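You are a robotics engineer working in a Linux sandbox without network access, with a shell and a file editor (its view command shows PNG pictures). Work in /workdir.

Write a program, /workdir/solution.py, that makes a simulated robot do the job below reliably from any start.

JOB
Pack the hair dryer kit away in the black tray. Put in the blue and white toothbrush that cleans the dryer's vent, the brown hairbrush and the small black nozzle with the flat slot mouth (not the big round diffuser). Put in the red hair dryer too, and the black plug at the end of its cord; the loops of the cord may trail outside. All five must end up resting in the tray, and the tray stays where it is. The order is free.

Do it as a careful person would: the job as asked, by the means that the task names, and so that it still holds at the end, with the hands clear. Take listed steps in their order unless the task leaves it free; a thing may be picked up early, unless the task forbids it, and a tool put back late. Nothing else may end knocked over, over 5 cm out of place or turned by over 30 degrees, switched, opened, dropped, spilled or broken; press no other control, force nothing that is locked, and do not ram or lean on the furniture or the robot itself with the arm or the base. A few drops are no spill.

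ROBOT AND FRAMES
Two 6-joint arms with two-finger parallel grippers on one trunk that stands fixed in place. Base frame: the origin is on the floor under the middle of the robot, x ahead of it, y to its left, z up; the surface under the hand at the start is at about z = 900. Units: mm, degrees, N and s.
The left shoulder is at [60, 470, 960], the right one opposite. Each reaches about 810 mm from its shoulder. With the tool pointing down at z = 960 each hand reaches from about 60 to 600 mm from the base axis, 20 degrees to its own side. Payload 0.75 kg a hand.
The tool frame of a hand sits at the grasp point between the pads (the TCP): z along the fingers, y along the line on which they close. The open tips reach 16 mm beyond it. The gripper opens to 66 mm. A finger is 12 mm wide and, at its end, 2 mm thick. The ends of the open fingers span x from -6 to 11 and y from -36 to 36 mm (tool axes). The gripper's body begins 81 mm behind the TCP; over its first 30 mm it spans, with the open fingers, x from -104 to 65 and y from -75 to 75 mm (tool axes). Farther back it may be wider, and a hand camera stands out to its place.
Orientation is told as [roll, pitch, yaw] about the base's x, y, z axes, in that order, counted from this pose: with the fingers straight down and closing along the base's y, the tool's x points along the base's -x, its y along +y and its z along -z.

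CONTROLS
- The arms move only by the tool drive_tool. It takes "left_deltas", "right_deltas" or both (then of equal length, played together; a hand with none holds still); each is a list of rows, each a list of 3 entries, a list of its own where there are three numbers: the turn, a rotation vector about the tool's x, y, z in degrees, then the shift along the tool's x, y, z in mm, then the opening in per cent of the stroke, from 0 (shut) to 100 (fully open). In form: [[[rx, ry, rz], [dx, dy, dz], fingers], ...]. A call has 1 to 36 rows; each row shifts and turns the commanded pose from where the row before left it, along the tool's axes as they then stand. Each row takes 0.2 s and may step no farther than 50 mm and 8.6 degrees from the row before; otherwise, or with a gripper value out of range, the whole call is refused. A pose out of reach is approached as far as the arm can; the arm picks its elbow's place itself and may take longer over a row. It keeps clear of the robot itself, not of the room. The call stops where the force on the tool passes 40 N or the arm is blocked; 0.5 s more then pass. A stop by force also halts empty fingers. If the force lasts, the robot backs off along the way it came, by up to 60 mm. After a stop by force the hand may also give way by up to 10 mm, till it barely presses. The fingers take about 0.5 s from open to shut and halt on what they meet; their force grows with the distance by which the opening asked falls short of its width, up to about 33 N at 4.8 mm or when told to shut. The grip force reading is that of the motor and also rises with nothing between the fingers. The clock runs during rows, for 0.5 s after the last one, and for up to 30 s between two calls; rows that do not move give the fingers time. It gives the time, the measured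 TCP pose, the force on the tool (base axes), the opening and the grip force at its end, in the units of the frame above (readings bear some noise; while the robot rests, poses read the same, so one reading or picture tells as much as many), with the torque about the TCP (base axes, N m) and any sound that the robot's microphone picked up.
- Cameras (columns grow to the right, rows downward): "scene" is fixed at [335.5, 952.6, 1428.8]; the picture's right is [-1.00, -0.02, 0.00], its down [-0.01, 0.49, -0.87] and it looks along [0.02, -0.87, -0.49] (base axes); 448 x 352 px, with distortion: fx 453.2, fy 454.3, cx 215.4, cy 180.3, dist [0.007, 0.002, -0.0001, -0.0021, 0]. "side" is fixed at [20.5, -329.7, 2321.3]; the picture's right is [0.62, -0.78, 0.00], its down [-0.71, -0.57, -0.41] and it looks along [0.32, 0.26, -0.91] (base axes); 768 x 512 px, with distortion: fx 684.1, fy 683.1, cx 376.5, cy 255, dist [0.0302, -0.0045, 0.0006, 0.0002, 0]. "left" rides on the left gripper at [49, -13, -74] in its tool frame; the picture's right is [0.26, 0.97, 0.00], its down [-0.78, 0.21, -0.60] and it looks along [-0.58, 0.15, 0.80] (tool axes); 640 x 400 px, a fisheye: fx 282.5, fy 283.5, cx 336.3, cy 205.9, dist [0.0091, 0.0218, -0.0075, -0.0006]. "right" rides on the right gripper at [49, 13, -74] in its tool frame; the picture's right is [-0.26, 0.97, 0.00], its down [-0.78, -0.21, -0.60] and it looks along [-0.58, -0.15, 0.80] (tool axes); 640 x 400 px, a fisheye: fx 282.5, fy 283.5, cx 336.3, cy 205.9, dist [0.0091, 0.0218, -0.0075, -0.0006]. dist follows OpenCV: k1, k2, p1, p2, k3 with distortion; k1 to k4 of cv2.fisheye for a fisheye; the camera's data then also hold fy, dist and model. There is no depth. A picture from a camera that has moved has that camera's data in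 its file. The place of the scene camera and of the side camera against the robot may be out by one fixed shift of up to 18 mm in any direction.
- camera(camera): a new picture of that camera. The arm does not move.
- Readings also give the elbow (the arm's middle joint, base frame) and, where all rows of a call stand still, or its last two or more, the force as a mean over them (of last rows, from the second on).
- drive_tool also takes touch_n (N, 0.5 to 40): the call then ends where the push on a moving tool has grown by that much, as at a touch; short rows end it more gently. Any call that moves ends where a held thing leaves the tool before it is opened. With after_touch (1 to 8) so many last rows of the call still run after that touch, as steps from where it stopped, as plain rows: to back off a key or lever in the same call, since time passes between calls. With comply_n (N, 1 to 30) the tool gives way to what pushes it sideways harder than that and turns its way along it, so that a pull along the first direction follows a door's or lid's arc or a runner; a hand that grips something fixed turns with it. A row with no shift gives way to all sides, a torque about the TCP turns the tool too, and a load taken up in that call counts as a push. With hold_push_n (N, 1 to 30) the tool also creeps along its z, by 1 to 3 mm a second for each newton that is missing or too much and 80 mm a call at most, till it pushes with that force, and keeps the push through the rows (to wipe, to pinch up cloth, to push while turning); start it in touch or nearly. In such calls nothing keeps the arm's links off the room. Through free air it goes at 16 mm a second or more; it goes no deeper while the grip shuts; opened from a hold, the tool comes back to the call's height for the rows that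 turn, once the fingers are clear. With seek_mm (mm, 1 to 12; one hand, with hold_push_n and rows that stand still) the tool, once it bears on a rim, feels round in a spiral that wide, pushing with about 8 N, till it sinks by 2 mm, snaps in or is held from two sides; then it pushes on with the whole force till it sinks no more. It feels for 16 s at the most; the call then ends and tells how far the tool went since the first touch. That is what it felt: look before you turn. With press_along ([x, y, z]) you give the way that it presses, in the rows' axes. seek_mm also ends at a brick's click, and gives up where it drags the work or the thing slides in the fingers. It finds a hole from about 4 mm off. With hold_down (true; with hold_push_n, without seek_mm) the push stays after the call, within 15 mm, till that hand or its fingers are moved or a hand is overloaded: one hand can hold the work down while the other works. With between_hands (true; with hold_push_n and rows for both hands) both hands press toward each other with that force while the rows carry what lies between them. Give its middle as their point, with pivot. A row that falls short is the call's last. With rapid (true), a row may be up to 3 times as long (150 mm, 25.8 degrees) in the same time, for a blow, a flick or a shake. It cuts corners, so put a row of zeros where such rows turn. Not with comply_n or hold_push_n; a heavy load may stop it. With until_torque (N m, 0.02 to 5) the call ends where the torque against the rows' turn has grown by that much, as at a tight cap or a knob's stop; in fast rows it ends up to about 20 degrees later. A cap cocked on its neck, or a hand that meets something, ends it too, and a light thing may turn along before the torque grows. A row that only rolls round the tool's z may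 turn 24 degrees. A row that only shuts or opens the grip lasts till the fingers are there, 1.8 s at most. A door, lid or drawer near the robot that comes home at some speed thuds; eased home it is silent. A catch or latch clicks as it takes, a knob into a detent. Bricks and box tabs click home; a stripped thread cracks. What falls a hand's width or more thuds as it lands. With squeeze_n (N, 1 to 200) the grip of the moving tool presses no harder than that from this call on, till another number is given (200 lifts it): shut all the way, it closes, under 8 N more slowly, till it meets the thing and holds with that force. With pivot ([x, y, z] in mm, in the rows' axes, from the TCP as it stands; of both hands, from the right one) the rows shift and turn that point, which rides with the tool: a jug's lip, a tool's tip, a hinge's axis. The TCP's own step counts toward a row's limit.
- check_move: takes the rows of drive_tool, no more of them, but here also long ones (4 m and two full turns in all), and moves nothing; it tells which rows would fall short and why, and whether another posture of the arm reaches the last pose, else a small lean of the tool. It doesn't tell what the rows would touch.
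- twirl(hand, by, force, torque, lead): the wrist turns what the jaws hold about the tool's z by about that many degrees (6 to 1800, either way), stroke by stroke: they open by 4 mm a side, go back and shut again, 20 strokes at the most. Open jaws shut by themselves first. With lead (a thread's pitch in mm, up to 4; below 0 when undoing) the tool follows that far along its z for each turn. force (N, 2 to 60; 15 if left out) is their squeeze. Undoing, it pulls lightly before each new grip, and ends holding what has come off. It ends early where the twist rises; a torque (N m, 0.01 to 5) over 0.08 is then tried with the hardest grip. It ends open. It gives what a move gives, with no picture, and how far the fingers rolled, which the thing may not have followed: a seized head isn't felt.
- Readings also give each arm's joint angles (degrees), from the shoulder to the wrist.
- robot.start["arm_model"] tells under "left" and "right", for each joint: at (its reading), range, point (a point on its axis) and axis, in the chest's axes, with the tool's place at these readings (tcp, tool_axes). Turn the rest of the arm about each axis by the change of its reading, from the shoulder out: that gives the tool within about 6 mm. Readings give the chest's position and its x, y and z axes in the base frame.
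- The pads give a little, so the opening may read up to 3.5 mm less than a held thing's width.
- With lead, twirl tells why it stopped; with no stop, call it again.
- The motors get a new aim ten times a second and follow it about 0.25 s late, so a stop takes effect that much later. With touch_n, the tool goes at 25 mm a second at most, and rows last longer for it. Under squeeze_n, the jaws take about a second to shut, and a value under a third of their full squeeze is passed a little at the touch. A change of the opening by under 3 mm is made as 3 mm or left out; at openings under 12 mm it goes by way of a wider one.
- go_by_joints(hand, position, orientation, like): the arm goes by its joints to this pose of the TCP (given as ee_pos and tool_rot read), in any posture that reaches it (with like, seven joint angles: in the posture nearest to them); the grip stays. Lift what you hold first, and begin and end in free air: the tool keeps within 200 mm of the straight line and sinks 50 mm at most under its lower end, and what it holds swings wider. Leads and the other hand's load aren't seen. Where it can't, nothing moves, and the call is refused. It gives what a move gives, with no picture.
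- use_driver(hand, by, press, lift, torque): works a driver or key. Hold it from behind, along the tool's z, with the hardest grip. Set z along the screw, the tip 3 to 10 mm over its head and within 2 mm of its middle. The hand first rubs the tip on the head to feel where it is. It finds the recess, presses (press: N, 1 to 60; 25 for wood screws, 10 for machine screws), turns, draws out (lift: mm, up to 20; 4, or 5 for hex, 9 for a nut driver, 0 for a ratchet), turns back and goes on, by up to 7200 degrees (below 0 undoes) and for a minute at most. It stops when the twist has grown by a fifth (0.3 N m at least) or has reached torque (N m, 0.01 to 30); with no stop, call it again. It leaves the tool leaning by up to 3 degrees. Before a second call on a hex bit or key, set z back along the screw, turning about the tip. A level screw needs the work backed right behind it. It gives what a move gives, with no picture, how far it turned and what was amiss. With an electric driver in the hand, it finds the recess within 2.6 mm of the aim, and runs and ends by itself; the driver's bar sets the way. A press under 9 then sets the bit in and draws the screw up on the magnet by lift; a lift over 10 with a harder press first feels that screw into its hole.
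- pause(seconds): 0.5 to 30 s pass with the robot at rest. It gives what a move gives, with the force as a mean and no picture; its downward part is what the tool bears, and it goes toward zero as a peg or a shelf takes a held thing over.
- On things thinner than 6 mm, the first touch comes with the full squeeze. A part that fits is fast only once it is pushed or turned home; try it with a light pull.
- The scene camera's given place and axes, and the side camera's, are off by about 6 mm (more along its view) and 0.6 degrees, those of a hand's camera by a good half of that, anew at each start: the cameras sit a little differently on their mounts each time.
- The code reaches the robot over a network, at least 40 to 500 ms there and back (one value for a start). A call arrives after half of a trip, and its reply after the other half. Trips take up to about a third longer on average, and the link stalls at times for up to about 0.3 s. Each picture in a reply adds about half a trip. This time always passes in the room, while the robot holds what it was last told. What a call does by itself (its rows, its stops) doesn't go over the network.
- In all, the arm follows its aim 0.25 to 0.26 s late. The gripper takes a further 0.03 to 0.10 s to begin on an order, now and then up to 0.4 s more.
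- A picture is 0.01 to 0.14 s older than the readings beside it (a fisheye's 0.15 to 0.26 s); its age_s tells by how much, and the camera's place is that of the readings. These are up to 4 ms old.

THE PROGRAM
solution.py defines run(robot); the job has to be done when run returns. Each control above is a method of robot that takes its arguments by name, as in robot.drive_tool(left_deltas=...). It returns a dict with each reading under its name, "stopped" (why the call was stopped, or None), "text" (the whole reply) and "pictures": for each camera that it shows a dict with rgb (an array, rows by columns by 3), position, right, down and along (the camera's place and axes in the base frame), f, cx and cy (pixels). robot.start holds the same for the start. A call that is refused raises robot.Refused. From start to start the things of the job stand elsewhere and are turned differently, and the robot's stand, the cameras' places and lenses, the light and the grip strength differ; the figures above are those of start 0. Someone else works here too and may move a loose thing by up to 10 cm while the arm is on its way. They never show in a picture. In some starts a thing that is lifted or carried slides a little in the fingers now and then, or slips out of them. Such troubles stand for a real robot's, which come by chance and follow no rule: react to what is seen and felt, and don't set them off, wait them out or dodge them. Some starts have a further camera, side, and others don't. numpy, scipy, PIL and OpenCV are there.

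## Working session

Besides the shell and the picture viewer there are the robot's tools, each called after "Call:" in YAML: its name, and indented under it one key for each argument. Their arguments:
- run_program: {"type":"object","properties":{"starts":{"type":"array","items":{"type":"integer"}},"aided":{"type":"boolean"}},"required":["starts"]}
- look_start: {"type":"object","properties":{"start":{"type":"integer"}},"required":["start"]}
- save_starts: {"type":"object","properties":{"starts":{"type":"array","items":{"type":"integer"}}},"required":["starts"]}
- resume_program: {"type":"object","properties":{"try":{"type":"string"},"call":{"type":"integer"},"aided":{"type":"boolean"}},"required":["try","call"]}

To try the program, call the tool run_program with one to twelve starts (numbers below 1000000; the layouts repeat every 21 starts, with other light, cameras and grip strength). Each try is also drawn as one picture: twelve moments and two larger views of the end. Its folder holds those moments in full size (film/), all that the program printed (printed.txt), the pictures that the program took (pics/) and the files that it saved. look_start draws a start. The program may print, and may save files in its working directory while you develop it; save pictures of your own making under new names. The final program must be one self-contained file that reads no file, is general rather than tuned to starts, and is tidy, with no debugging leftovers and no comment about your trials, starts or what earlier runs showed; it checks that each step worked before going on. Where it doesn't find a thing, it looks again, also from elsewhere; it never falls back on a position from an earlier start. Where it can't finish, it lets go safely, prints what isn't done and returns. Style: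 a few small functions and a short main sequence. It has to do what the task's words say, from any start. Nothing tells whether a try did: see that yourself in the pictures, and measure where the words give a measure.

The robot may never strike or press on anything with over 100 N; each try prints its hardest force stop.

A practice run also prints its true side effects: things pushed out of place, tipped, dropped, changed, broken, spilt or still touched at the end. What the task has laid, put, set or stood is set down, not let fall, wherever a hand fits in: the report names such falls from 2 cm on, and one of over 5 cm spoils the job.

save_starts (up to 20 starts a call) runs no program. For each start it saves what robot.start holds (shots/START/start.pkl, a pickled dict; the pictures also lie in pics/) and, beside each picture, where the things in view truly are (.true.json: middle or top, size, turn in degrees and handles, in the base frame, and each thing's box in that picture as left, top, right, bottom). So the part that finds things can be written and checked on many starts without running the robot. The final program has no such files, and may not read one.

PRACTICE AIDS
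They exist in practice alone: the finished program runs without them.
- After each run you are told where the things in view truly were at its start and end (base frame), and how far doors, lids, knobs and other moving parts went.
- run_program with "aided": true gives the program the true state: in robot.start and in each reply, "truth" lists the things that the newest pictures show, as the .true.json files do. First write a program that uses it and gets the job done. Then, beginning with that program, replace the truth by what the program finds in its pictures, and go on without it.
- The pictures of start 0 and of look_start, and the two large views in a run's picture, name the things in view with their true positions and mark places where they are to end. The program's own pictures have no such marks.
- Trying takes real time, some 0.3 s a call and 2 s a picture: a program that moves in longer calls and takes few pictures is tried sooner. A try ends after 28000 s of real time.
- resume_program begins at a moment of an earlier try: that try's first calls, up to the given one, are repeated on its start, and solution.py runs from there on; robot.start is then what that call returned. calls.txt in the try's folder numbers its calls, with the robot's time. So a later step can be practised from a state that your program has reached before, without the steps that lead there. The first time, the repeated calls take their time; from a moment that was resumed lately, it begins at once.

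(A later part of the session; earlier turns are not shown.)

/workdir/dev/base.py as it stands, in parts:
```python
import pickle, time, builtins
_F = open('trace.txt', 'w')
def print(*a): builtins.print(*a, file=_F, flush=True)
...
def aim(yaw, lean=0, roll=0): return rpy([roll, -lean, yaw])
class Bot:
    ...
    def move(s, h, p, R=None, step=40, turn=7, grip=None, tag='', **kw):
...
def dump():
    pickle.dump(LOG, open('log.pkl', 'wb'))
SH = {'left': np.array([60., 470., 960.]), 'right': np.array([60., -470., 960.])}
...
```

```bash
cd /workdir; cat dev/e4.py; echo ------; cat dev/geo.py; echo ------; cat dev/fit1.py; echo -----; cat dev/fit2.py; echo ----; cat dev/kin.py
```

```text
def run(robot):
    b = Bot(robot)
    try:
        T = truth(robot.start); tc = np.array(T['accessory tray']['centre'][:2] + [0])
        park = {'left': [300, 560, 1100], 'right': [300, -520, 1100]}
        for h in park: b.move(h, park[h], aim(0))
        b.move('right', [480, -330, 1080], aim(-57, 10)); T.update(truth(b.note('c', robot.camera(camera='right'))))
        G, yaw = dryer(T)
        carry(b, 'right', G, yaw - 180, tc + [-105, -40, 931], 72, lift=40)
        T.update(truth(b.note('c', robot.camera(camera='right'))))
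        b.move('right', [350, -150, 1080], aim(50)); b.move('right', park['right'], aim(0)); T.update(state(b, 'left')); b.cam('scene')
        G, yaw = dryer(T)
        b.move('left', [400, 200, 1080], aim(wrap(yaw - 180) - 180))
        carry(b, 'left', G, wrap(yaw - 180) - 180, tc + [0, -30, 931], -100, lift=20, amax=10)
        b.cam('left'); b.move('left', [400, 200, 1080], aim(-60)); b.cam('left'); b.move('left', park['left'], aim(0)); T.update(state(b, 'left')); b.cam('scene')
        b.move('right', [330, -200, 1080], aim(50)); T.update(truth(b.note('c', robot.camera(camera='right'))))
        t = T['hair dryer plug']; print(t)
    finally:
        dump()
------
import numpy as np, cv2, pickle, json, glob
from scipy.spatial.transform import Rotation as Rot
DOWN = np.diag([-1., 1., -1.])
def rpy(r): return Rot.from_euler('xyz', r, degrees=True).as_matrix() @ DOWN
def axes(p):
    A=np.array([p['right'],p['down'],p['along']]).T
    u,s,v=np.linalg.svd(A); return u@v
def project(p,X,R=None,c=None):
    R=axes(p) if R is None else R; c=np.array(p['position']) if c is None else c
    q=(np.asarray(X,float)-c)@R
    k=p['dist']
    if p['model']=='fisheye':
        r=np.hypot(q[...,0],q[...,1])+1e-9; th=np.arctan2(r,q[...,2]); t2=th*th
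        d=th*(1+t2*(k[0]+t2*(k[1]+t2*(k[2]+t2*k[3]))))/r
        x,y=q[...,0]*d,q[...,1]*d
    else:
        x,y=q[...,0]/q[...,2],q[...,1]/q[...,2]; r2=x*x+y*y
        g=1+k[0]*r2+k[1]*r2*r2
        x,y=x*g+2*k[2]*x*y+k[3]*(r2+2*x*x), y*g+k[2]*(r2+2*y*y)+2*k[3]*x*y
    return np.stack([p['cx']+p['f']*x,p['cy']+p['fy']*y],-1)
def rays(p,uv):
    uv=np.asarray(uv,float); x=(uv[...,0]-p['cx'])/p['f']; y=(uv[...,1]-p['cy'])/p['fy']; k=p['dist']
    d=np.hypot(x,y)+1e-12; th=d.copy()
    for _ in range(8):
        t2=th*th; th=d/(1+t2*(k[0]+t2*(k[1]+t2*(k[2]+t2*k[3]))))
    s=np.sin(th)/d
    return np.stack([x*s,y*s,np.cos(th)],-1)
def bird(p,z,x0,x1,y0,y1,res=1.,R=None,c=None):
    xs=np.arange(x1,x0,-res); ys=np.arange(y1,y0,-res)
    X=np.stack(np.broadcast_arrays(xs[:,None],ys[None,:],z),-1)
    uv=project(p,X,R,c).astype(np.float32)
    return cv2.remap(p['rgb'],uv[...,0],uv[...,1],cv2.INTER_LINEAR)
def rect(t,z):
    a=np.radians(t['yaw']); u=np.array([np.cos(a),np.sin(a),0]); v=np.array([-np.sin(a),np.cos(a),0]); c=np.array(t['centre'][:2]+[z])
    return np.array([c+i*u*t['size'][0]/2+j*v*t['size'][1]/2 for i,j in((1,1),(1,-1),(-1,-1),(-1,1))])
def save(fn,rgb): cv2.imwrite(fn,np.ascontiguousarray(rgb[...,::-1]))
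def load_log(d):
    L=pickle.load(open(d+'/log.pkl','rb')); out=[]; last=None
    for tag,r in L:
        if 'left_ee_pos' in r: last=r
        for c,p in r.get('pictures',{}).items():
            out.append((c,p,last,r.get('truth'),tag))
    return out
------
import sys; sys.path.insert(0,'dev')
from geo import *; from sheet import sheet
from scipy.optimize import least_squares
from scipy.ndimage import map_coordinates
POLY=[np.array([(0,150),(30,130),(110,135),(262,112),(266,165),(215,260),(170,370),(140,400),(0,400)]),np.array([(402,185),(422,152),(545,228),(600,238),(630,270),(640,400),(425,400),(418,280)])]
def valid(h,p):
    m=np.zeros((400,640),np.uint8); cv2.circle(m,(int(p['cx']),int(p['cy'])),318,1,-1)
    for q in POLY:
        q=q.copy()
        if h=='right': q[:,0]=np.where(q[:,0]==0,640,674-q[:,0])
        cv2.fillPoly(m,[q],0)
    m[:3]=0;m[-3:]=0;m[:,:3]=0;m[:,-3:]=0
    return m>0
def model(t,front,end):
    q=rect(t,919.); P=[];N=[]
    for i in range(4):
        a,b=q[i],q[(i+1)%4]; L=np.linalg.norm(b-a); n=(a+b)/2-q.mean(0); n/=np.linalg.norm(n)
        for s in np.arange(20,L-19,8): P.append(a+(b-a)*s/L); N.append(n)
    k=len(P)
    for y in np.arange(-500,800,15): P.append([front,y,900]); N.append([1,0,0])
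    return np.array(P),np.array(N,float),k
def edges(g,ok,p,R,c,P,N,span):
    uv=project(p,P,R,c); T=np.cross(N,[0,0,1.]); t=project(p,P+T,R,c)-uv; t/=np.linalg.norm(t,axis=1)[:,None]
    n=np.c_[-t[:,1],t[:,0]]; n*=np.sign(((project(p,P+N,R,c)-uv)*n).sum(1))[:,None]
    s=np.arange(-span,span+.1,.5); X=uv[:,None]+n[:,None]*s[None,:,None]
    G=map_coordinates(g,[X[...,1],X[...,0]],order=1); V=map_coordinates(ok.astype(float),[X[...,1],X[...,0]],order=0)>0
    D=np.zeros_like(G); D[:,2:-2]=(G[:,4:]-G[:,:-4])/(G[:,4:]+G[:,:-4]+10)*(V[:,4:]&V[:,:-4])
    j=D.argmax(1); i=np.arange(len(P)); good=(D[i,j]>0.1)&(j>2)&(j<len(s)-3)
    return X[i,j],n,good
def fit(h,p,t,front,x0=None):
    g=p['rgb'].mean(2); ok=valid(h,p); P,N,k=model(t,front,0); R0=axes(p); c0=np.array(p['position'])
    x=np.zeros(6) if x0 is None else x0.copy()
    pose=lambda x:(Rot.from_rotvec(np.radians(x[:3])).as_matrix()@R0,c0+x[3:])
    for span,sc in ((30,8),(20,5),(10,2),(5,1),(3,.5),(3,.5)):
        R,c=pose(x); Q=P.copy()
        near=((c-P)*N).sum(1)>0; near[k:]=False
        E,n,good=edges(g,ok,p,R,c,Q,N,span)
        if span<=5: good&=~(near&(((c-P)*N).sum(1)>0.25*(c[2]-900)))
        f=lambda x:np.r_[((project(p,Q[good],*pose(x))-E[good])*n[good]).sum(1),x[3:]/(20 if span<=5 else 1)]
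        r=least_squares(f,x,loss='cauchy',f_scale=sc); x=r.x
    res=r.fun[:-3]; J=r.jac
    sd=np.sqrt(np.diag(np.linalg.inv(J.T@J+1e-6*np.eye(6))))*0.5
    return x,sd,(np.abs(res)<1).sum(),np.median(np.abs(res)),pose(x),P
if __name__=='__main__':
  out={}
  for s in (0,2,5,6):
    L=load_log(f'runs/004_start{s}'); T={t['name']:t for t in L[0][3]}; front=T['hair dryer']['centre'][0]-350
    ims=[]
    for h,p,r,tr,tag in L:
        if h not in('left','right'): continue
        x,sd,n,med,(R,c),P=fit(h,p,T['accessory tray'],front)
        Rt=rpy(r[h+'_tool_rot'])
        if s in (0,): print(s,h,'rot base',x[:3].round(1),'rot tool',(Rt.T@x[:3]).round(1),'dc',x[3:].round(1),'sd',sd.max().round(1),n,round(med,2))
        out.setdefault((s,h),[]).append((r,p,x,sd,n,med))
        im=p['rgb'].copy()
        for u in project(p,P,R,c): cv2.circle(im,(int(round(u[0])),int(round(u[1]))),1,(0,255,0),-1)
        ims.append(im)
    save(f'v/fit{s}.png',sheet(ims[:20],4,480))
  pickle.dump(out,open('dev/fit1.pkl','wb'))
-----
import sys; sys.path.insert(0,'dev')
from fit1 import *; from kin import *
def model2(t,T,c,g):
    """g: front, end, inset, rimz"""
    q=rect(t,g[3]); P=[];N=[]
    for i in range(4):
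        a,b=q[i],q[(i+1)%4]; L=np.linalg.norm(b-a); n=(a+b)/2-q.mean(0); n/=np.linalg.norm(n)
        s=np.arange(24,L-23,8); e=a+(b-a)*s[:,None]/L
        d=(c-a)@n
        if d/(c[2]-g[3])>-g[2]/20 and d>0 and d*20/(c[2]-g[3])>g[2]: e=e-n*g[2]; e[:,2]=900
        P+=list(e); N+=[n]*len(s)
    D=np.array(T['hair dryer']['centre'])-[600,-336,0]
    fx=g[0]+D[0]
    ys=np.arange(-500,800,15); P+=[[fx,y+D[1],900] for y in ys]; N+=[[1,0,0]]*len(ys)
    w=np.ones(len(P)); 
    if c[0]<fx+3: w[-len(ys):]=0
    xs=np.arange(270,760,15); P+=[[x+D[0],g[1]+D[1],900] for x in xs]; N+=[[0,1,0]]*len(xs)
    return np.array(P),np.array(N,float),np.r_[w,np.ones(len(xs))]>0
J=[0,1,3,4,5,6]
def pose(v,x,extra=None):
    h,p,r,ax,pt,R0,c0,Rt=v
    w=np.radians(x[:6])[:,None]*ax
    rot=w.sum(0)+Rt@np.radians(x[6:9]); dc=np.cross(w,c0-pt).sum(0)+Rt@x[9:12]
    if extra is not None: rot=rot+np.radians(extra[:3]); dc=dc+extra[3:]
    return Rot.from_rotvec(rot).as_matrix()@R0,c0+dc
def views(d,h):
    LL=pickle.load(open(d+'/log.pkl','rb')); am=LL[0][1]['arm_model'][h]
    L=load_log(d); T={t['name']:t for t in L[0][3]}; V=[]
    for c,p,r,tr,tag in L:
        if c!=h: continue
        _,_,ax,pt=fk(am,r[h+'_joint angles'],np.array(r['chest position']))
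        V.append((h,p,r,ax[J],pt[J],axes(p),np.array(p['position']),rpy(r[h+'_tool_rot'])))
    return V,T
if __name__=='__main__':
  out={}
  for s in (0,2,5,6):
    for h in ('left','right'):
        V,T=views(f'runs/004_start{s}',h); t=T['accessory tray']; G=[v[1]['rgb'].mean(2) for v in V]; ok=valid(h,V[0][1])
        x=np.r_[np.zeros(12),240,-570,0,918]
        prior=np.r_[[3]*6,[.4]*3,[3]*3,10,100,3,1.]; x0=x.copy()
        for span,sc in ((35,10),(25,8),(15,4),(10,2),(6,1.5),(5,1)):
            obs=[]
            for v,g in zip(V,G):
                R,c=pose(v,x); P,N,w=model2(t,T,c,x[12:]); E,n,good=edges(g,ok,v[1],R,c,P,N,span); obs.append((E,n,good&w,c))
            def f(x):
                o=[]
                for v,(E,n,good,c) in zip(V,obs):
                    P,N,w=model2(t,T,c,x[12:]); o.append(((project(v[1],P[good],*pose(v,x))-E[good])*n[good]).sum(1))
                return np.concatenate(o+[(x-x0)/prior*3])
            r=least_squares(f,x,loss='cauchy',f_scale=sc,max_nfev=12,x_scale=prior); x=r.x
        print(s,h,'joints',x[:6].round(2),'mount',x[6:9].round(2),x[9:12].round(1),'g',x[12:].round(1),'med',np.median(abs(r.fun)).round(2),len(r.fun))
        out[s,h]=x
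        ims=[]
        for v in V:
            R,c=pose(v,x); P,N,w=model2(t,T,c,x[12:]); im=v[1]['rgb'].copy()
            for u in project(v[1],P[w],R,c): cv2.circle(im,(int(round(u[0])),int(round(u[1]))),1,(0,255,0),-1)
            ims.append(im)
        save(f'v/fit{s}{h}.png',sheet(ims,4,480))
  pickle.dump(out,open('dev/fit2.pkl','wb'))
----
import numpy as np
from scipy.spatial.transform import Rotation as Rot
def fk(model,q,chest):
    """returns tool R, p and joint axes/points"""
    R=np.eye(3); t=np.zeros(3); ax=[];pt=[]
    for a,p,q0,qq in zip(model['axis'],model['point'],model['at'],q):
        a=np.array(a);p=np.array(p)
        ax.append(R@a); pt.append(R@p+t+chest)
        if not a.any(): continue
        Q=Rot.from_rotvec(a/np.linalg.norm(a)*np.radians(qq-q0)).as_matrix()
        t=t+R@(p-Q@p); R=R@Q
    return R@np.array(model['tool_axes']).T, R@np.array(model['tcp'])+t+chest, np.array(ax), np.array(pt)
```

View /workdir/start0/pics/000_side.png

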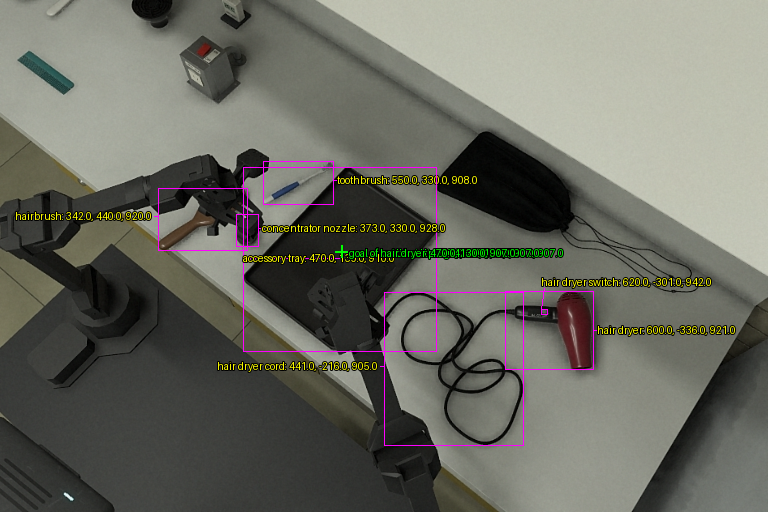

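View /workdir/start0/pics/000_scene.png

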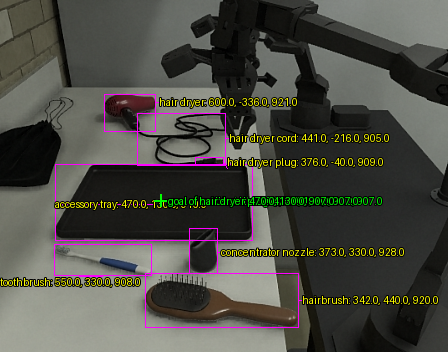

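View /workdir/v/fit0left.png

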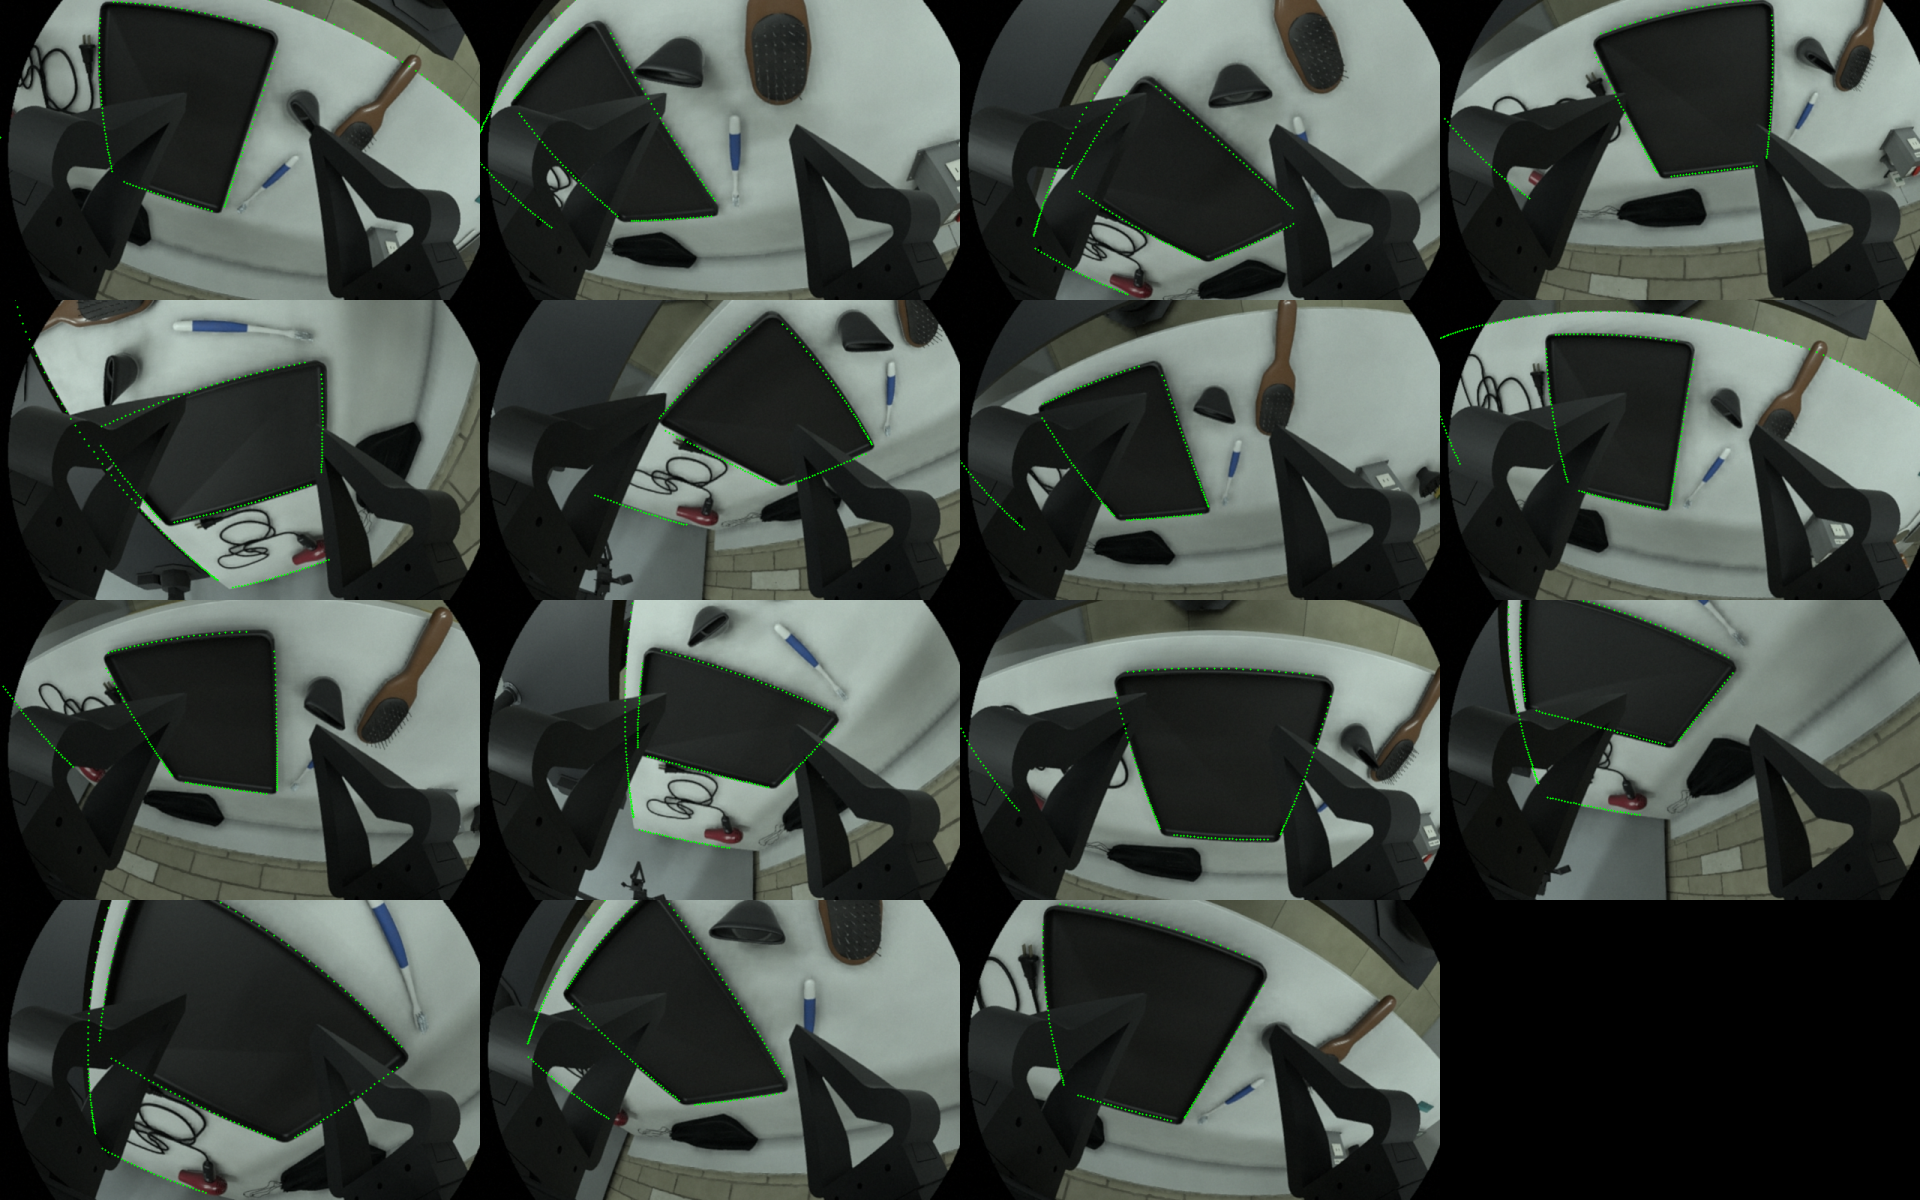

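```bash
cd /workdir; cat dev/ls_starts.py; python3 - <<'E'
import json
for t in json.load(open('shots/0/'+[f for f in __import__('os').listdir('shots/0') if 'side' in f and 'true' in f][0])) if False else []: print(t)
import glob
print(glob.glob('shots/0/*')); print(glob.glob('pics/*')[:10])
E
cat dev/sidebird.py; cat dev/sheet.py; cat dev/t4.py
```

```text
import pickle, json, glob, os, sys
import numpy as np
for s in range(int(sys.argv[1]),int(sys.argv[2])):
    d=pickle.load(open(f'shots/{s}/start.pkl','rb'))
    th={}
    for f in glob.glob(f'shots/{s}/pics/*.true.json'):
        for t in json.load(open(f))['things']: th[t['name']]=t
    print(s,'L',d['left_ee_pos'],'R',d['right_ee_pos'], 'scene',d['pictures']['scene']['position'], d['pictures']['side']['position'])
    for n,t in sorted(th.items()):
        if 'switch' in n or 'cord' in n: continue
        print('    ',n,t['centre'],t.get('size'),t.get('yaw'),t.get('tilt'),t.get('handles'))
['shots/0/start.pkl', 'shots/0/pics']
[]
import sys; sys.path.insert(0,'dev')
from geo import *; from sheet import sheet
def sb(f,res=1.6):
    p=json.load(open(f.replace('.png','.json'))); p['rgb']=cv2.imread(f)[...,::-1].copy()
    im=bird(p,905.,150,850,-620,480,res); return (255*(im/255.)**.6).astype(np.uint8)
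if __name__=='__main__':
    fs=sys.argv[3:]
    save(sys.argv[1],sheet([sb(f) for f in fs],int(sys.argv[2]),None,[f[5:].replace('/pics','')[:-9] for f in fs]))
import cv2, numpy as np, sys
def sheet(ims, cols, w=None, labels=None):
    out=[]
    for i,im in enumerate(ims):
        if w: im=cv2.resize(im,(w,int(round(w*im.shape[0]/im.shape[1]))),interpolation=cv2.INTER_AREA)
        else: im=im.copy()
        if labels: cv2.putText(im,str(labels[i]),(4,16),0,0.55,(0,255,255),2)
        out.append(im)
    H=max(i.shape[0] for i in out); W=max(i.shape[1] for i in out)
    rows=-(-len(out)//cols)
    S=np.zeros((rows*H,cols*W,3),np.uint8)
    for i,im in enumerate(out):
        S[i//cols*H:i//cols*H+im.shape[0], i%cols*W:i%cols*W+im.shape[1]]=im
    return S
if __name__=='__main__':
    out,cols,w=sys.argv[1],int(sys.argv[2]),int(sys.argv[3])
    fs=sys.argv[4:]
    cv2.imwrite(out,sheet([cv2.imread(f) for f in fs],cols,w,[f.replace('/pics','').replace('.png','')[-26:] for f in fs]))
import sys; sys.path.insert(0,'dev')
from fit2 import *
out=pickle.load(open('dev/fit2.pkl','rb'))
def obj_view(v,x,o,yaw,z,ur,vr,res):
    R,c=pose(v,x); a=np.radians(yaw); U=np.array([np.cos(a),np.sin(a),0]); W=np.array([-np.sin(a),np.cos(a),0])
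    us=np.arange(ur[0],ur[1],res); vs=np.arange(vr[1],vr[0],-res)
    X=np.array([o[0],o[1],z])+us[None,:,None]*U+vs[:,None,None]*W
    uv=project(v[1],X,R,c).astype(np.float32); im=cv2.remap(v[1]['rgb'],uv[...,0],uv[...,1],cv2.INTER_CUBIC)
    im=(255*(im/255.)**.7).astype(np.uint8); g=im.copy()
    for u in range(-200,200,20):
        k=int(round((u-ur[0])/res)); cv2.line(g,(k,0),(k,9999),(255,255,0) if u==0 else (0,120,255),1); cv2.putText(im,str(u),(k,12),0,.35,(255,255,0)); cv2.putText(g,str(u),(k,12),0,.35,(255,255,0))
        k=int(round((vr[1]-u)/res)); cv2.line(g,(0,k),(9999,k),(255,255,0) if u==0 else (0,120,255),1); cv2.putText(im,str(u),(0,k),0,.35,(255,255,0));cv2.putText(g,str(u),(0,k),0,.35,(255,255,0))
    print('cam in obj',np.round([(c[:2]-o[:2])@U[:2],(c[:2]-o[:2])@W[:2],c[2]]))
    return cv2.addWeighted(im,.6,g,.4,0)
if __name__=='__main__':
    V,T=views('runs/003_start0','right'); x=out[0,'right']
    o=np.array([620,-301.])
    ims=[obj_view(V[i],x,o,119,z,(-120,130),(-70,150),.4) for i,z in ((3,930),(4,930),(5,930))]
    ims.append(obj_view(V[7],x,np.array([376,-40.]),180,909,(-75,50),(-55,55),.2))
    V,T=views('runs/003_start0','left'); x=out[0,'left']
    ims.append(obj_view(V[4],x,np.array([550,330.]),-18,905,(-125,125),(-60,60),.4))
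    ims.append(obj_view(V[1],x,np.array([342,440.]),-12,912,(-125,125),(-60,60),.4))
    ims[4]=np.vstack([ims[4],ims[5]]); ims[5]=np.vstack([obj_view(V[i],x,np.array([342,440.]),-12,912,(-125,125),(-60,60),.4) for i in (2,5)])
    save('v/a.png',sheet(ims,3))
```

```bash
cd /workdir; python3 - <<'E'
import pickle
L=pickle.load(open('runs/006_start8/log.pkl','rb'))
print(L[3][1]['text'][:1500])
import pprint; pprint.pprint(L[0][1]['arm_model'],width=200)
print([ (t['name']) for t in L[0][1]['truth']])
for t in L[0][1]['truth']:
    if 'dryer' in t['name']: print(t)
E
cut -c1-210 runs/006_start8/trace.txt | head -50; ls runs/006_start8; cat runs/006_start8/calls.txt | head -8 | cut -c1-400
```

```text
time_s: 6.0
left_ee_pos: [298.2, 560.0, 1099.7]
left_tool_rot: [-0.8, 0.2, 0.0]
left_wrist_force: [-4.7, -2.7, -4.1]
left_torque: [-0.03, 0.29, 0.02]
left_gripper_width: 66.1
left_grasp_force: 0.1
left_joint angles: [-21.3, -19.0, 0.0, 102.1, 0.7, 97.5, -21.2]
left_elbow: [21.0, 454.8, 1263.0]
right_ee_pos: [477.4, -333.5, 1083.7]
right_tool_rot: [0.6, -10.2, -57.0]
right_wrist_force: [-17.2, -7.2, -10.4]
right_torque: [0.17, -0.18, 0.07]
right_gripper_width: 66.1
right_grasp_force: 0.0
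right_joint angles: [22.6, 14.5, 0.0, 66.8, -9.9, 96.1, 78.2]
right_elbow: [183.1, -419.0, 1234.9]
right joints allow a turn about the tool's z of: [90.0, -250.0]
chest position: [0.0, 0.2, 960.2]
chest axes: [[1.0, 0.0, 0.0], [0.0, 1.0, 0.0], [0.0, 0.0, 1.0]]
{'left': {'at': [49.46, 3.49, 0.0, 74.87, 0.14, 102.33, 49.42],
          'axis': [[0.0, 0.0, -1.0], [0.7599, 0.65, 0.0], [0.0, 0.0, 0.0], [0.7599, 0.65, 0.0], [-0.6366, 0.7443, -0.2018], [0.7603, 0.6496, -0.0025], [0.0097, -0.0076, 0.9999]],
          'point': [[60.0, 470.0, -48.0], [60.0, 470.0, 0.0], [60.0, 470.0, 0.0], [110.5, 411.0, 295.8], [237.8, 262.1, 336.2], [301.5, 187.7, 356.4], [300.5, 188.5, 251.6]],
          'range': [[-175.0, 175.0], [-104.0, 70.0], [0.0, 0.0], [2.0, 178.0], [-175.0, 175.0], [-105.0, 126.0], [-175.0, 175.0]],
          'slides': [False, False, False, False, False, False, False],
          'tcp': [299.6, 189.2, 156.6],
          'tool_axes': [[-1.0, 0.0003, 0.0089], [0.0004, 1.0, 0.0076], [-0.0089, 0.0076, -0.9999]]},
 'right': {'at': [-0.01, -19.28, 0.0, 90.81, -0.14, 108.93, 0.12],
           'axis': [[0.0, 0.0, 1.0], [0.0003, 1.0, 0.0], [0.0, 0.0, 0.0], [0.0003, 1.0, 0.0], [0.9485, -0.0002, 0.3168], [0.001, 1.0, -0.0023], [-0.008, -0.0023, -1.0]],
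           'point': [[60.0, -470.0, -48.1], [60.0, -470.0, 0.0], [60.0, -470.0, 0.0], [17.2, -470.0, 302.8], [206.9, -470.0, 366.2], [301.7, -470.1, 397.9], [300.9, -470.3, 293.2]],
           'range': [[-175.0, 175.0], [-104.0, 70.0], [0.0, 0.0], [2.0, 178.0], [-175.0, 175.0], [-105.0, 126.0], [-175.0, 175.0]],
           'slides': [False, False, False, False, False, False, False],
           'tcp': [300.2, -470.5, 198.2],
           'tool_axes': [[-1.0, 0.004, 0.0072], [0.004, 1.0, -0.0023], [-0.0072, -0.0023, -1.0]]}}
['toothbrush', 'accessory tray', 'hairbrush', 'concentrator nozzle', 'hair dryer plug', 'hair dryer', 'hair dryer cord']
{'name': 'hair dryer plug', 'centre': [426.0, -40.0, 909.0], 'size': [34.0, 18.0, 69.0], 'yaw': 92.0, 'tilt': 93, 'foot_top_z': [898.0, 919.0]}
{'name': 'hair dryer', 'centre': [650.0, -336.0, 921.0], 'size': [174.0, 72.0, 162.0], 'yaw': 130.0, 'tilt': 98, 'foot_top_z': [855.0, 987.0]}
{'name': 'hair dryer cord', 'centre': [491.0, -216.0, 905.0], 'corners': [[635.0, -236.0, 909.0], [460.0, -39.0, 907.0], [373.0, -349.0, 903.0], [510.0, -358.0, 903.0]], 'top_z': 910.0}
left  want [ 300.  560. 1100.] err [-2.2 -1.7 -0.8] rot err [-0.7  0.4 -0.1] F [-8.1, -3.6, -7.2] w 66.1 0.1 stop None pics [] t 2.6 real 1.5
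right  want [ 300. -520. 1100.] err [ 2.2  2.  -2.9] rot err [0.2 0.8 0.3] F [13.5, -2.0, 8.4] w 66.1 0.1 stop None pics [] t 3.6 real 0.5
right  want [ 480. -330. 1080.] err [-2.6 -3.5  3.7] rot err [ 0.2 -0.6  0.1] F [-17.2, -7.2, -10.4] w 66.1 0.0 stop None pics [] t 6.0 real 1.3
leans (np.float64(37.891664007579195), 30, 8, np.float64(606.9716640075792))
right  want [ 638.2 -283.9 1002.2] err [ 2.1 -0.5 -6.2] rot err [-0.8  1.2 -0.5] F [-4.2, -2.5, 1.3] w 66.1 0.0 stop None pics [] t 8.0 real 1.4
right  want [ 655.5 -299.3  963.6] err [  1.2   4.  -12.5] rot err [-0.1  0.2 -0.2] F [29.7, 14.7, 3.7] w 66.1 0.0 stop None pics [] t 8.8 real 0.5
right  want [ 655.5 -299.3  963.6] err [-0.6 -1.3  1.9] rot err [-0.5  0.2  0.3] F [-12.6, -6.2, -7.8] w 66.1 0.1 stop None pics [] t 9.6 real 0.8
right  want [ 667.  -309.5  937.9] err [ 0.6  1.  21.8] rot err [ 0.8 -1.8  0.4] F [1.5, 1.3, 5.3] w 66.1 0.1 stop None pics [] t 11.0 real 0.7
right  want [ 667.  -309.5  937.9] err [ 0.4 -0.4  0. ] rot err [ 0.3 -0.2 -0.2] F [1.8, 2.1, 5.0] w 66.1 0.0 stop None pics [] t 12.2 real 0.9
right  want [ 672.8 -314.6  925. ] err [-1.4  0.6 -0.7] rot err [ 0.1  0.3 -0.3] F [-14.5, -4.3, 4.3] w 66.1 0.0 stop None pics [] t 13.4 real 0.7
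right  want [ 672.8 -314.6  965. ] err [-0.1 -0.2 -4.7] rot err [0.1 0.3 0.1] F [-8.1, -3.0, -0.2] w 32.4 30.6 stop None pics [] t 16.9 real 2.9
right  want [ 608.4 -213.5  966.5] err [  0.2  -5.5 -30. ] rot err [-1.8  2.7 -0.6] F [22.5, 13.8, -4.3] w 32.2 29.4 stop None pics [] t 19.3 real 5.1
right  want [ 543.9 -112.3  968. ] err [ 0.3 -0.4  1.3] rot err [-0.5 -0.6 -0.1] F [23.1, 18.9, -1.9] w 32.2 29.6 stop None pics [] t 21.7 real 4.7
right  want [479.5 -11.2 969.5] err [-2.7 -3.6 24.8] rot err [ 1.  -2.1  0.1] F [-18.5, -19.2, -9.1] w 32.2 29.4 stop None pics [] t 24.1 real 4.5
right  want [415.  90. 971.] err [-0.5 -0.8 -7.2] rot err [-1.   0.4  0.3] F [-4.8, -8.3, -2.7] w 32.0 29.0 stop None pics [] t 26.5 real 5.0
      hair dryer [457.0, 105.0, 1001.0] -95.0 92 
      hair dryer switch [415.0, 94.0, 1016.0] None None 0.0
      hair dryer plug [349.0, -40.0, 908.0] 111.0 93 
      accessory tray [520.0, 130.0, 910.0] -90.0 0 
right  want [415.  90. 956.] err [  1.2   3.2 -13.3] rot err [-0.4  0.2 -0.4] F [3.4, 5.4, -6.2] w 32.0 29.2 stop None pics [] t 27.6 real 3.3
right  want [415.  90. 956.] err [ -2.9   0.4 -14.2] rot err [-1.4  1.2  0.4] F [-1.1, -1.4, -11.0] w 32.0 29.3 stop None pics [] t 28.6 real 2.0
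right  want [415.  90. 956.] err [-2.8  0.3 -1.5] rot err [-0.   0.2  0.3] F [0.9, 2.7, -10.3] w 32.0 29.3 stop None pics [] t 29.6 real 1.8
right  want [415.  90. 939.] err [ 1.5  1.3 11.2] rot err [ 0.8 -0.7  0. ] F [23.1, 30.0, 1.4] w 32.0 29.0 stop None pics [] t 31.0 real 3.0
right down want [415.   90.  945.2] err [0.9 0.5 1.8] rot err [ 0.7 -0.6  0.1] F [20.1, 26.3, -0.4] w 32.0 29.0 stop None pics [] t 31.9 real 1.2
right down want [415.  90. 942.] err [-0.4 -0.6  6.3] rot err [ 0.2 -0.1  0.1] F [-5.6, -8.0, -5.7] w 32.0 29.5 stop None pics [] t 32.7 real 1.7
right  want [ 412.4   43.  1025.6] err [ 2.4  1.1 -2.5] rot err [ 0.6 -0.1  0.1] F [22.3, 28.2, 7.2] w 66.1 0.0 stop None pics [] t 37.3 real 2.0
right  want [ 350. -150. 1080.] err [-1.4  1.5  8.3] rot err [ 1.  -0.4  0.4] F [14.0, 16.0, 7.6] w 66.1 0.0 stop None pics [] t 39.4 real 1.9
right  want [ 300. -520. 1100.] err [-3.8 -6.   1.7] rot err [ 1.3 -0.4 -0.3] F [10.2, -1.8, 5.4] w 66.1 0.2 stop None pics [] t 42.0 real 2.5
      hair dryer [455.0, 80.0, 930.0] -104.0 98 
      hair dryer plug [349.0, -40.0, 908.0] 112.0 94 
      accessory tray [520.0, 130.0, 910.0] -90.0 0 
left  want [ 400.  200. 1080.] err [-0.3  0.8 -4.3] rot err [0.6 0.2 0.5] F [-12.3, 11.0, -9.1] w 66.1 0.1 stop None pics [] t 46.3 real 3.6
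leans (np.float64(4.946408895627542), 10, 10, np.float64(580.9464088956275))
left  want [ 415.8  109.3 1021.3] err [1.6 0.9 2.7] rot err [ 0.  -0.4 -0.8] F [2.8, -1.5, 5.8] w 66.1 0.0 stop None pics [] t 47.6 real 1.0
left  want [420.2  99.2 977.6] err [-1.9  0.1  1.9] rot err [-0.3 -0.2 -0.2] F [2.8, -1.2, 5.7] w 66.1 0.0 stop None pics [] t 48.6 real 1.2
left  want [423.1  92.5 948.5] err [-0.7 -2.1  0.4] rot err [0.1 0.2 0.4] F [3.1, -2.3, 6.8] w 66.1 0.0 stop None pics [] t 50.2 real 2.9
left  want [424.5  89.2 934. ] err [ 0.2 -1.7  0. ] rot err [ 0.1  0.2 -0.1] F [1.1, -2.7, 5.5] w 66.1 0.0 stop None pics [] t 51.6 real 3.2
left  want [424.5  89.2 954. ] err [ -3.8   2.5 -19. ] rot err [1.3 1.5 0. ] F [-6.7, 6.1, -9.0] w 33.3 29.2 stop None pics [] t 54.5 real 2.2
left  want [424.5  89.2 954. ] err [ 0.1  0.2 -8.9] rot err [ 0.8  0.9 -0.2] F [-2.6, 1.5, -10.5] w 32.8 26.8 stop None pics [] t 55.7 real 2.5
left  want [424.5  89.2 954. ] err [ 1.3  0.  -0.7] rot err [0.2 0.1 0.4] F [7.8, -7.6, -6.9] w 32.8 27.4 stop None pics [] t 56.7 real 1.7
left  want [448.4  91.9 953.2] err [-3.  -0.5 20. ] rot err [-1.7 -1.7 -0.7] F [-16.3, 13.3, -7.6] w 32.8 26.9 stop None pics [] t 57.7 real 2.1
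left  want [472.3  94.6 952.5] err [-0.6 -1.2  0.7] rot err [-0.3  0.1 -0.1] F [-19.2, 14.4, -7.4] w 32.8 27.1 stop None pics [] t 58.9 real 2.3
left  want [496.1  97.3 951.8] err [-0.4 -0.4 -0. ] rot err [ 0.4  0.  -0.1] F [-20.6, 14.6, -7.1] w 32.8 27.3 stop None pics [] t 59.9 real 2.2
left  want [520. 100. 951.] err [-0.1  2.1 -0.3] rot err [-0.3  0.1  0.2] F [-21.8, 16.0, -8.5] w 32.8 26.8 stop None pics [] t 60.9 real 2.1
      hair dryer [557.0, 110.0, 950.0] -90.0 93 
      hair dryer switch [517.0, 102.0, 970.0] None None 0.0
      hair dryer plug [350.0, -46.0, 908.0] 113.0 93 
      accessory tray [520.0, 130.0, 910.0] -90.0 0 
left  want [520. 100. 956.] err [ 2.7  0.9 -0.3] rot err [-0.1  0.   0.4] F [-22.8, 17.3, -8.6] w 32.8 26.9 stop None pics [] t 61.9 real 2.0
left  want [520. 100. 939.] err [ 2.9 -1.   5.6] rot err [-0.1 -0.3  0.4] F [4.6, -2.3, 3.4] w 32.8 26.6 stop None pics [] t 63.3 real 2.5
calls.txt
film
film.png
log.pkl
pics
printed.txt
solution.py
trace.txt
1 2.6 s drive_tool
2 3.6 s drive_tool
3 6.0 s drive_tool
4 6.1 s camera
5 8.0 s drive_tool
6 8.8 s drive_tool
7 9.6 s drive_tool
8 11.0 s drive_tool
```

```bash
cd /workdir; cat > dev/spy.py <<'E'


import pickle as _pickle
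_LOG = []
_F = open('trace.txt', 'w')
def trace(*a):
    import builtins
    builtins.print(*[np.round(x, 1) if isinstance(x, (np.ndarray, float, np.floating)) else x for x in a], file=_F, flush=True)
class _Spy:
    def __init__(s, robot):
        s._r = robot; s.start = robot.start; s.Refused = robot.Refused; _LOG.append(('start', {}, robot.start))
    def __getattr__(s, name):
        def call(**kw):
            rep = getattr(s._r, name)(**kw); _LOG.append((name, kw, rep)); return rep
        return call
_run = run
def run(robot):
    try: _run(_Spy(robot))
    except Exception:
        import traceback; trace(traceback.format_exc()); raise
    finally: _pickle.dump(_LOG, open('log.pkl', 'wb'))
E
cat > dev/e5.py <<'E'
def run(robot):
    b = Bot(robot)
    rng = np.random.default_rng(1)
    b.move('right', [300, -520, 1100], aim(0))
    for h in ('left','right'):
        S = SH[h]; sg = -1 if h == 'left' else 1
        for r, lean in ((330, 0), (480, 0), (560, 10), (660, 28)):
            yaw = sg * 20
            p = S + [r * np.cos(np.radians(yaw)), r * np.sin(np.radians(yaw)), 80]
            R = aim(yaw + 20, lean)
            u = np.array([np.cos(np.radians(yaw)), np.sin(np.radians(yaw)), 0]); v = np.cross([0, 0, 1], u); z = np.array([0, 0, 1.])
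            for d in (0*z, 50 * z, 0 * z, -40 * u, 0 * z, 40 * v, -40 * v - 30 * u + 30 * z):
                b.move(h, p + d, R, step=15)
            b.move(h, p - 20 * u, aim(yaw - 20, lean, 10), step=15)
        b.move(h, [300, S[1] * 1.1, 1100], aim(0))
E
sed -e 's/^def dump.*/def dump():/' dev/base.py | sed -e "s/open('trace.txt'/open('trace0.txt'/; s/_F/_G/g" > /tmp/b.py; cat /tmp/b.py dev/e5.py dev/spy.py > solution.py; python3 -c "import ast;ast.parse(open('solution.py').read())"
```

```text
(no output)
```

Call:
run_program:
  starts: [0,8,5]
  aided: true

```text
start 0: the program ran to its end; ended at 126 s after 67 calls; force stops 2, the hardest at 40 N; side effects: none; picture: runs/007_start0/film.png
truly, at the start (base frame, mm): toothbrush middle [550.0, 330.0, 908.0], turned -18.0 degrees; accessory tray middle [470.0, 130.0, 910.0], turned -90.0 degrees; hairbrush middle [342.0, 440.0, 920.0], turned -12.0 degrees; concentrator nozzle middle [373.0, 330.0, 928.0], turned -122.0 degrees; hair dryer plug middle [376.0, -40.0, 909.0], turned 92.0 degrees; hair dryer middle [600.0, -336.0, 921.0], turned 130.0 degrees; hair dryer cord middle [441.0, -216.0, 905.0]; hair dryer switch middle [620.0, -301.0, 942.0], slid to 0.0 (shut 0.0, open 22.0)
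truly, at the end (base frame, mm): toothbrush middle [550.0, 330.0, 908.0], turned -18.0 degrees; accessory tray middle [470.0, 130.0, 910.0], turned -90.0 degrees; hairbrush middle [342.0, 440.0, 920.0], turned -12.0 degrees; concentrator nozzle middle [373.0, 330.0, 928.0], turned -122.0 degrees; hair dryer plug middle [376.0, -40.0, 909.0], turned 92.0 degrees; hair dryer middle [600.0, -336.0, 921.0], turned 130.0 degrees; hair dryer cord middle [441.0, -216.0, 905.0]; outlet switch middle [646.0, 695.0, 1017.0], turned to -12.0 degrees (shut -12.0, open 12.0); hair dryer switch middle [620.0, -301.0, 942.0], slid to 0.0 (shut 0.0, open 22.0)
truly, parts that move: hair dryer switch slides from 0 (shut) to 22 (open) mm: 0 at the start, 0 to 0 on the way, 0 at the end; outlet switch turns from -12 (shut) to 12 (open) degrees: -12 at the start, -12 to -12 on the way, -12 at the end

start 8: the program ran to its end; ended at 102 s after 67 calls; force stops 0; side effects: none; picture: runs/007_start8/film.png
truly, at the start (base frame, mm): toothbrush middle [566.0, 301.0, 908.0], turned 9.0 degrees; accessory tray middle [520.0, 130.0, 910.0], turned -90.0 degrees; hairbrush middle [592.0, 493.0, 920.0], turned -93.0 degrees; concentrator nozzle middle [372.0, 342.0, 928.0], turned -166.0 degrees; hair dryer plug middle [426.0, -40.0, 909.0], turned 92.0 degrees; hair dryer middle [650.0, -336.0, 921.0], turned 130.0 degrees; hair dryer cord middle [491.0, -216.0, 905.0]
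truly, at the end (base frame, mm): toothbrush middle [566.0, 301.0, 908.0], turned 9.0 degrees; accessory tray middle [520.0, 130.0, 910.0], turned -90.0 degrees; hairbrush middle [592.0, 493.0, 920.0], turned -93.0 degrees; concentrator nozzle middle [372.0, 342.0, 928.0], turned -166.0 degrees; hair dryer plug middle [426.0, -40.0, 909.0], turned 92.0 degrees; hair dryer middle [650.0, -336.0, 921.0], turned 130.0 degrees; hair dryer cord middle [491.0, -216.0, 905.0]; outlet switch middle [696.0, 695.0, 1017.0], turned to -12.0 degrees (shut -12.0, open 12.0)
truly, parts that move: outlet switch turns from -12 (shut) to 12 (open) degrees: -12 at the start, -12 to -12 on the way, -12 at the end; hair dryer switch slides from 0 (shut) to 22 (open) mm: 0 at the start, 0 to 0 on the way, 0 at the end

start 5: the program ran to its end; ended at 126 s after 67 calls; force stops 0; side effects: none; picture: runs/007_start5/film.png
truly, at the start (base frame, mm): toothbrush middle [598.0, 285.0, 908.0], turned 19.0 degrees; accessory tray middle [520.0, 80.0, 910.0], turned -90.0 degrees; hairbrush middle [450.0, 491.0, 920.0], turned 152.0 degrees; concentrator nozzle middle [393.0, 263.0, 928.0], turned -174.0 degrees; hair dryer plug middle [426.0, -90.0, 909.0], turned 92.0 degrees; hair dryer middle [650.0, -386.0, 921.0], turned 130.0 degrees; hair dryer cord middle [491.0, -266.0, 905.0]
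truly, at the end (base frame, mm): toothbrush middle [598.0, 285.0, 908.0], turned 19.0 degrees; accessory tray middle [520.0, 80.0, 910.0], turned -90.0 degrees; hairbrush middle [450.0, 491.0, 920.0], turned 152.0 degrees; concentrator nozzle middle [393.0, 263.0, 928.0], turned -174.0 degrees; hair dryer plug middle [426.0, -90.0, 909.0], turned 92.0 degrees; hair dryer middle [650.0, -386.0, 921.0], turned 130.0 degrees; hair dryer cord middle [491.0, -266.0, 905.0]; outlet switch middle [696.0, 645.0, 1017.0], turned to -12.0 degrees (shut -12.0, open 12.0); hair dryer switch middle [670.0, -351.0, 942.0], slid to 0.0 (shut 0.0, open 22.0)
truly, parts that move: hair dryer switch slides from 0 (shut) to 22 (open) mm: 0 at the start, 0 to 0 on the way, 0 at the end; outlet switch turns from -12 (shut) to 12 (open) degrees: -12 at the start, -12 to -12 on the way, -12 at the end
```

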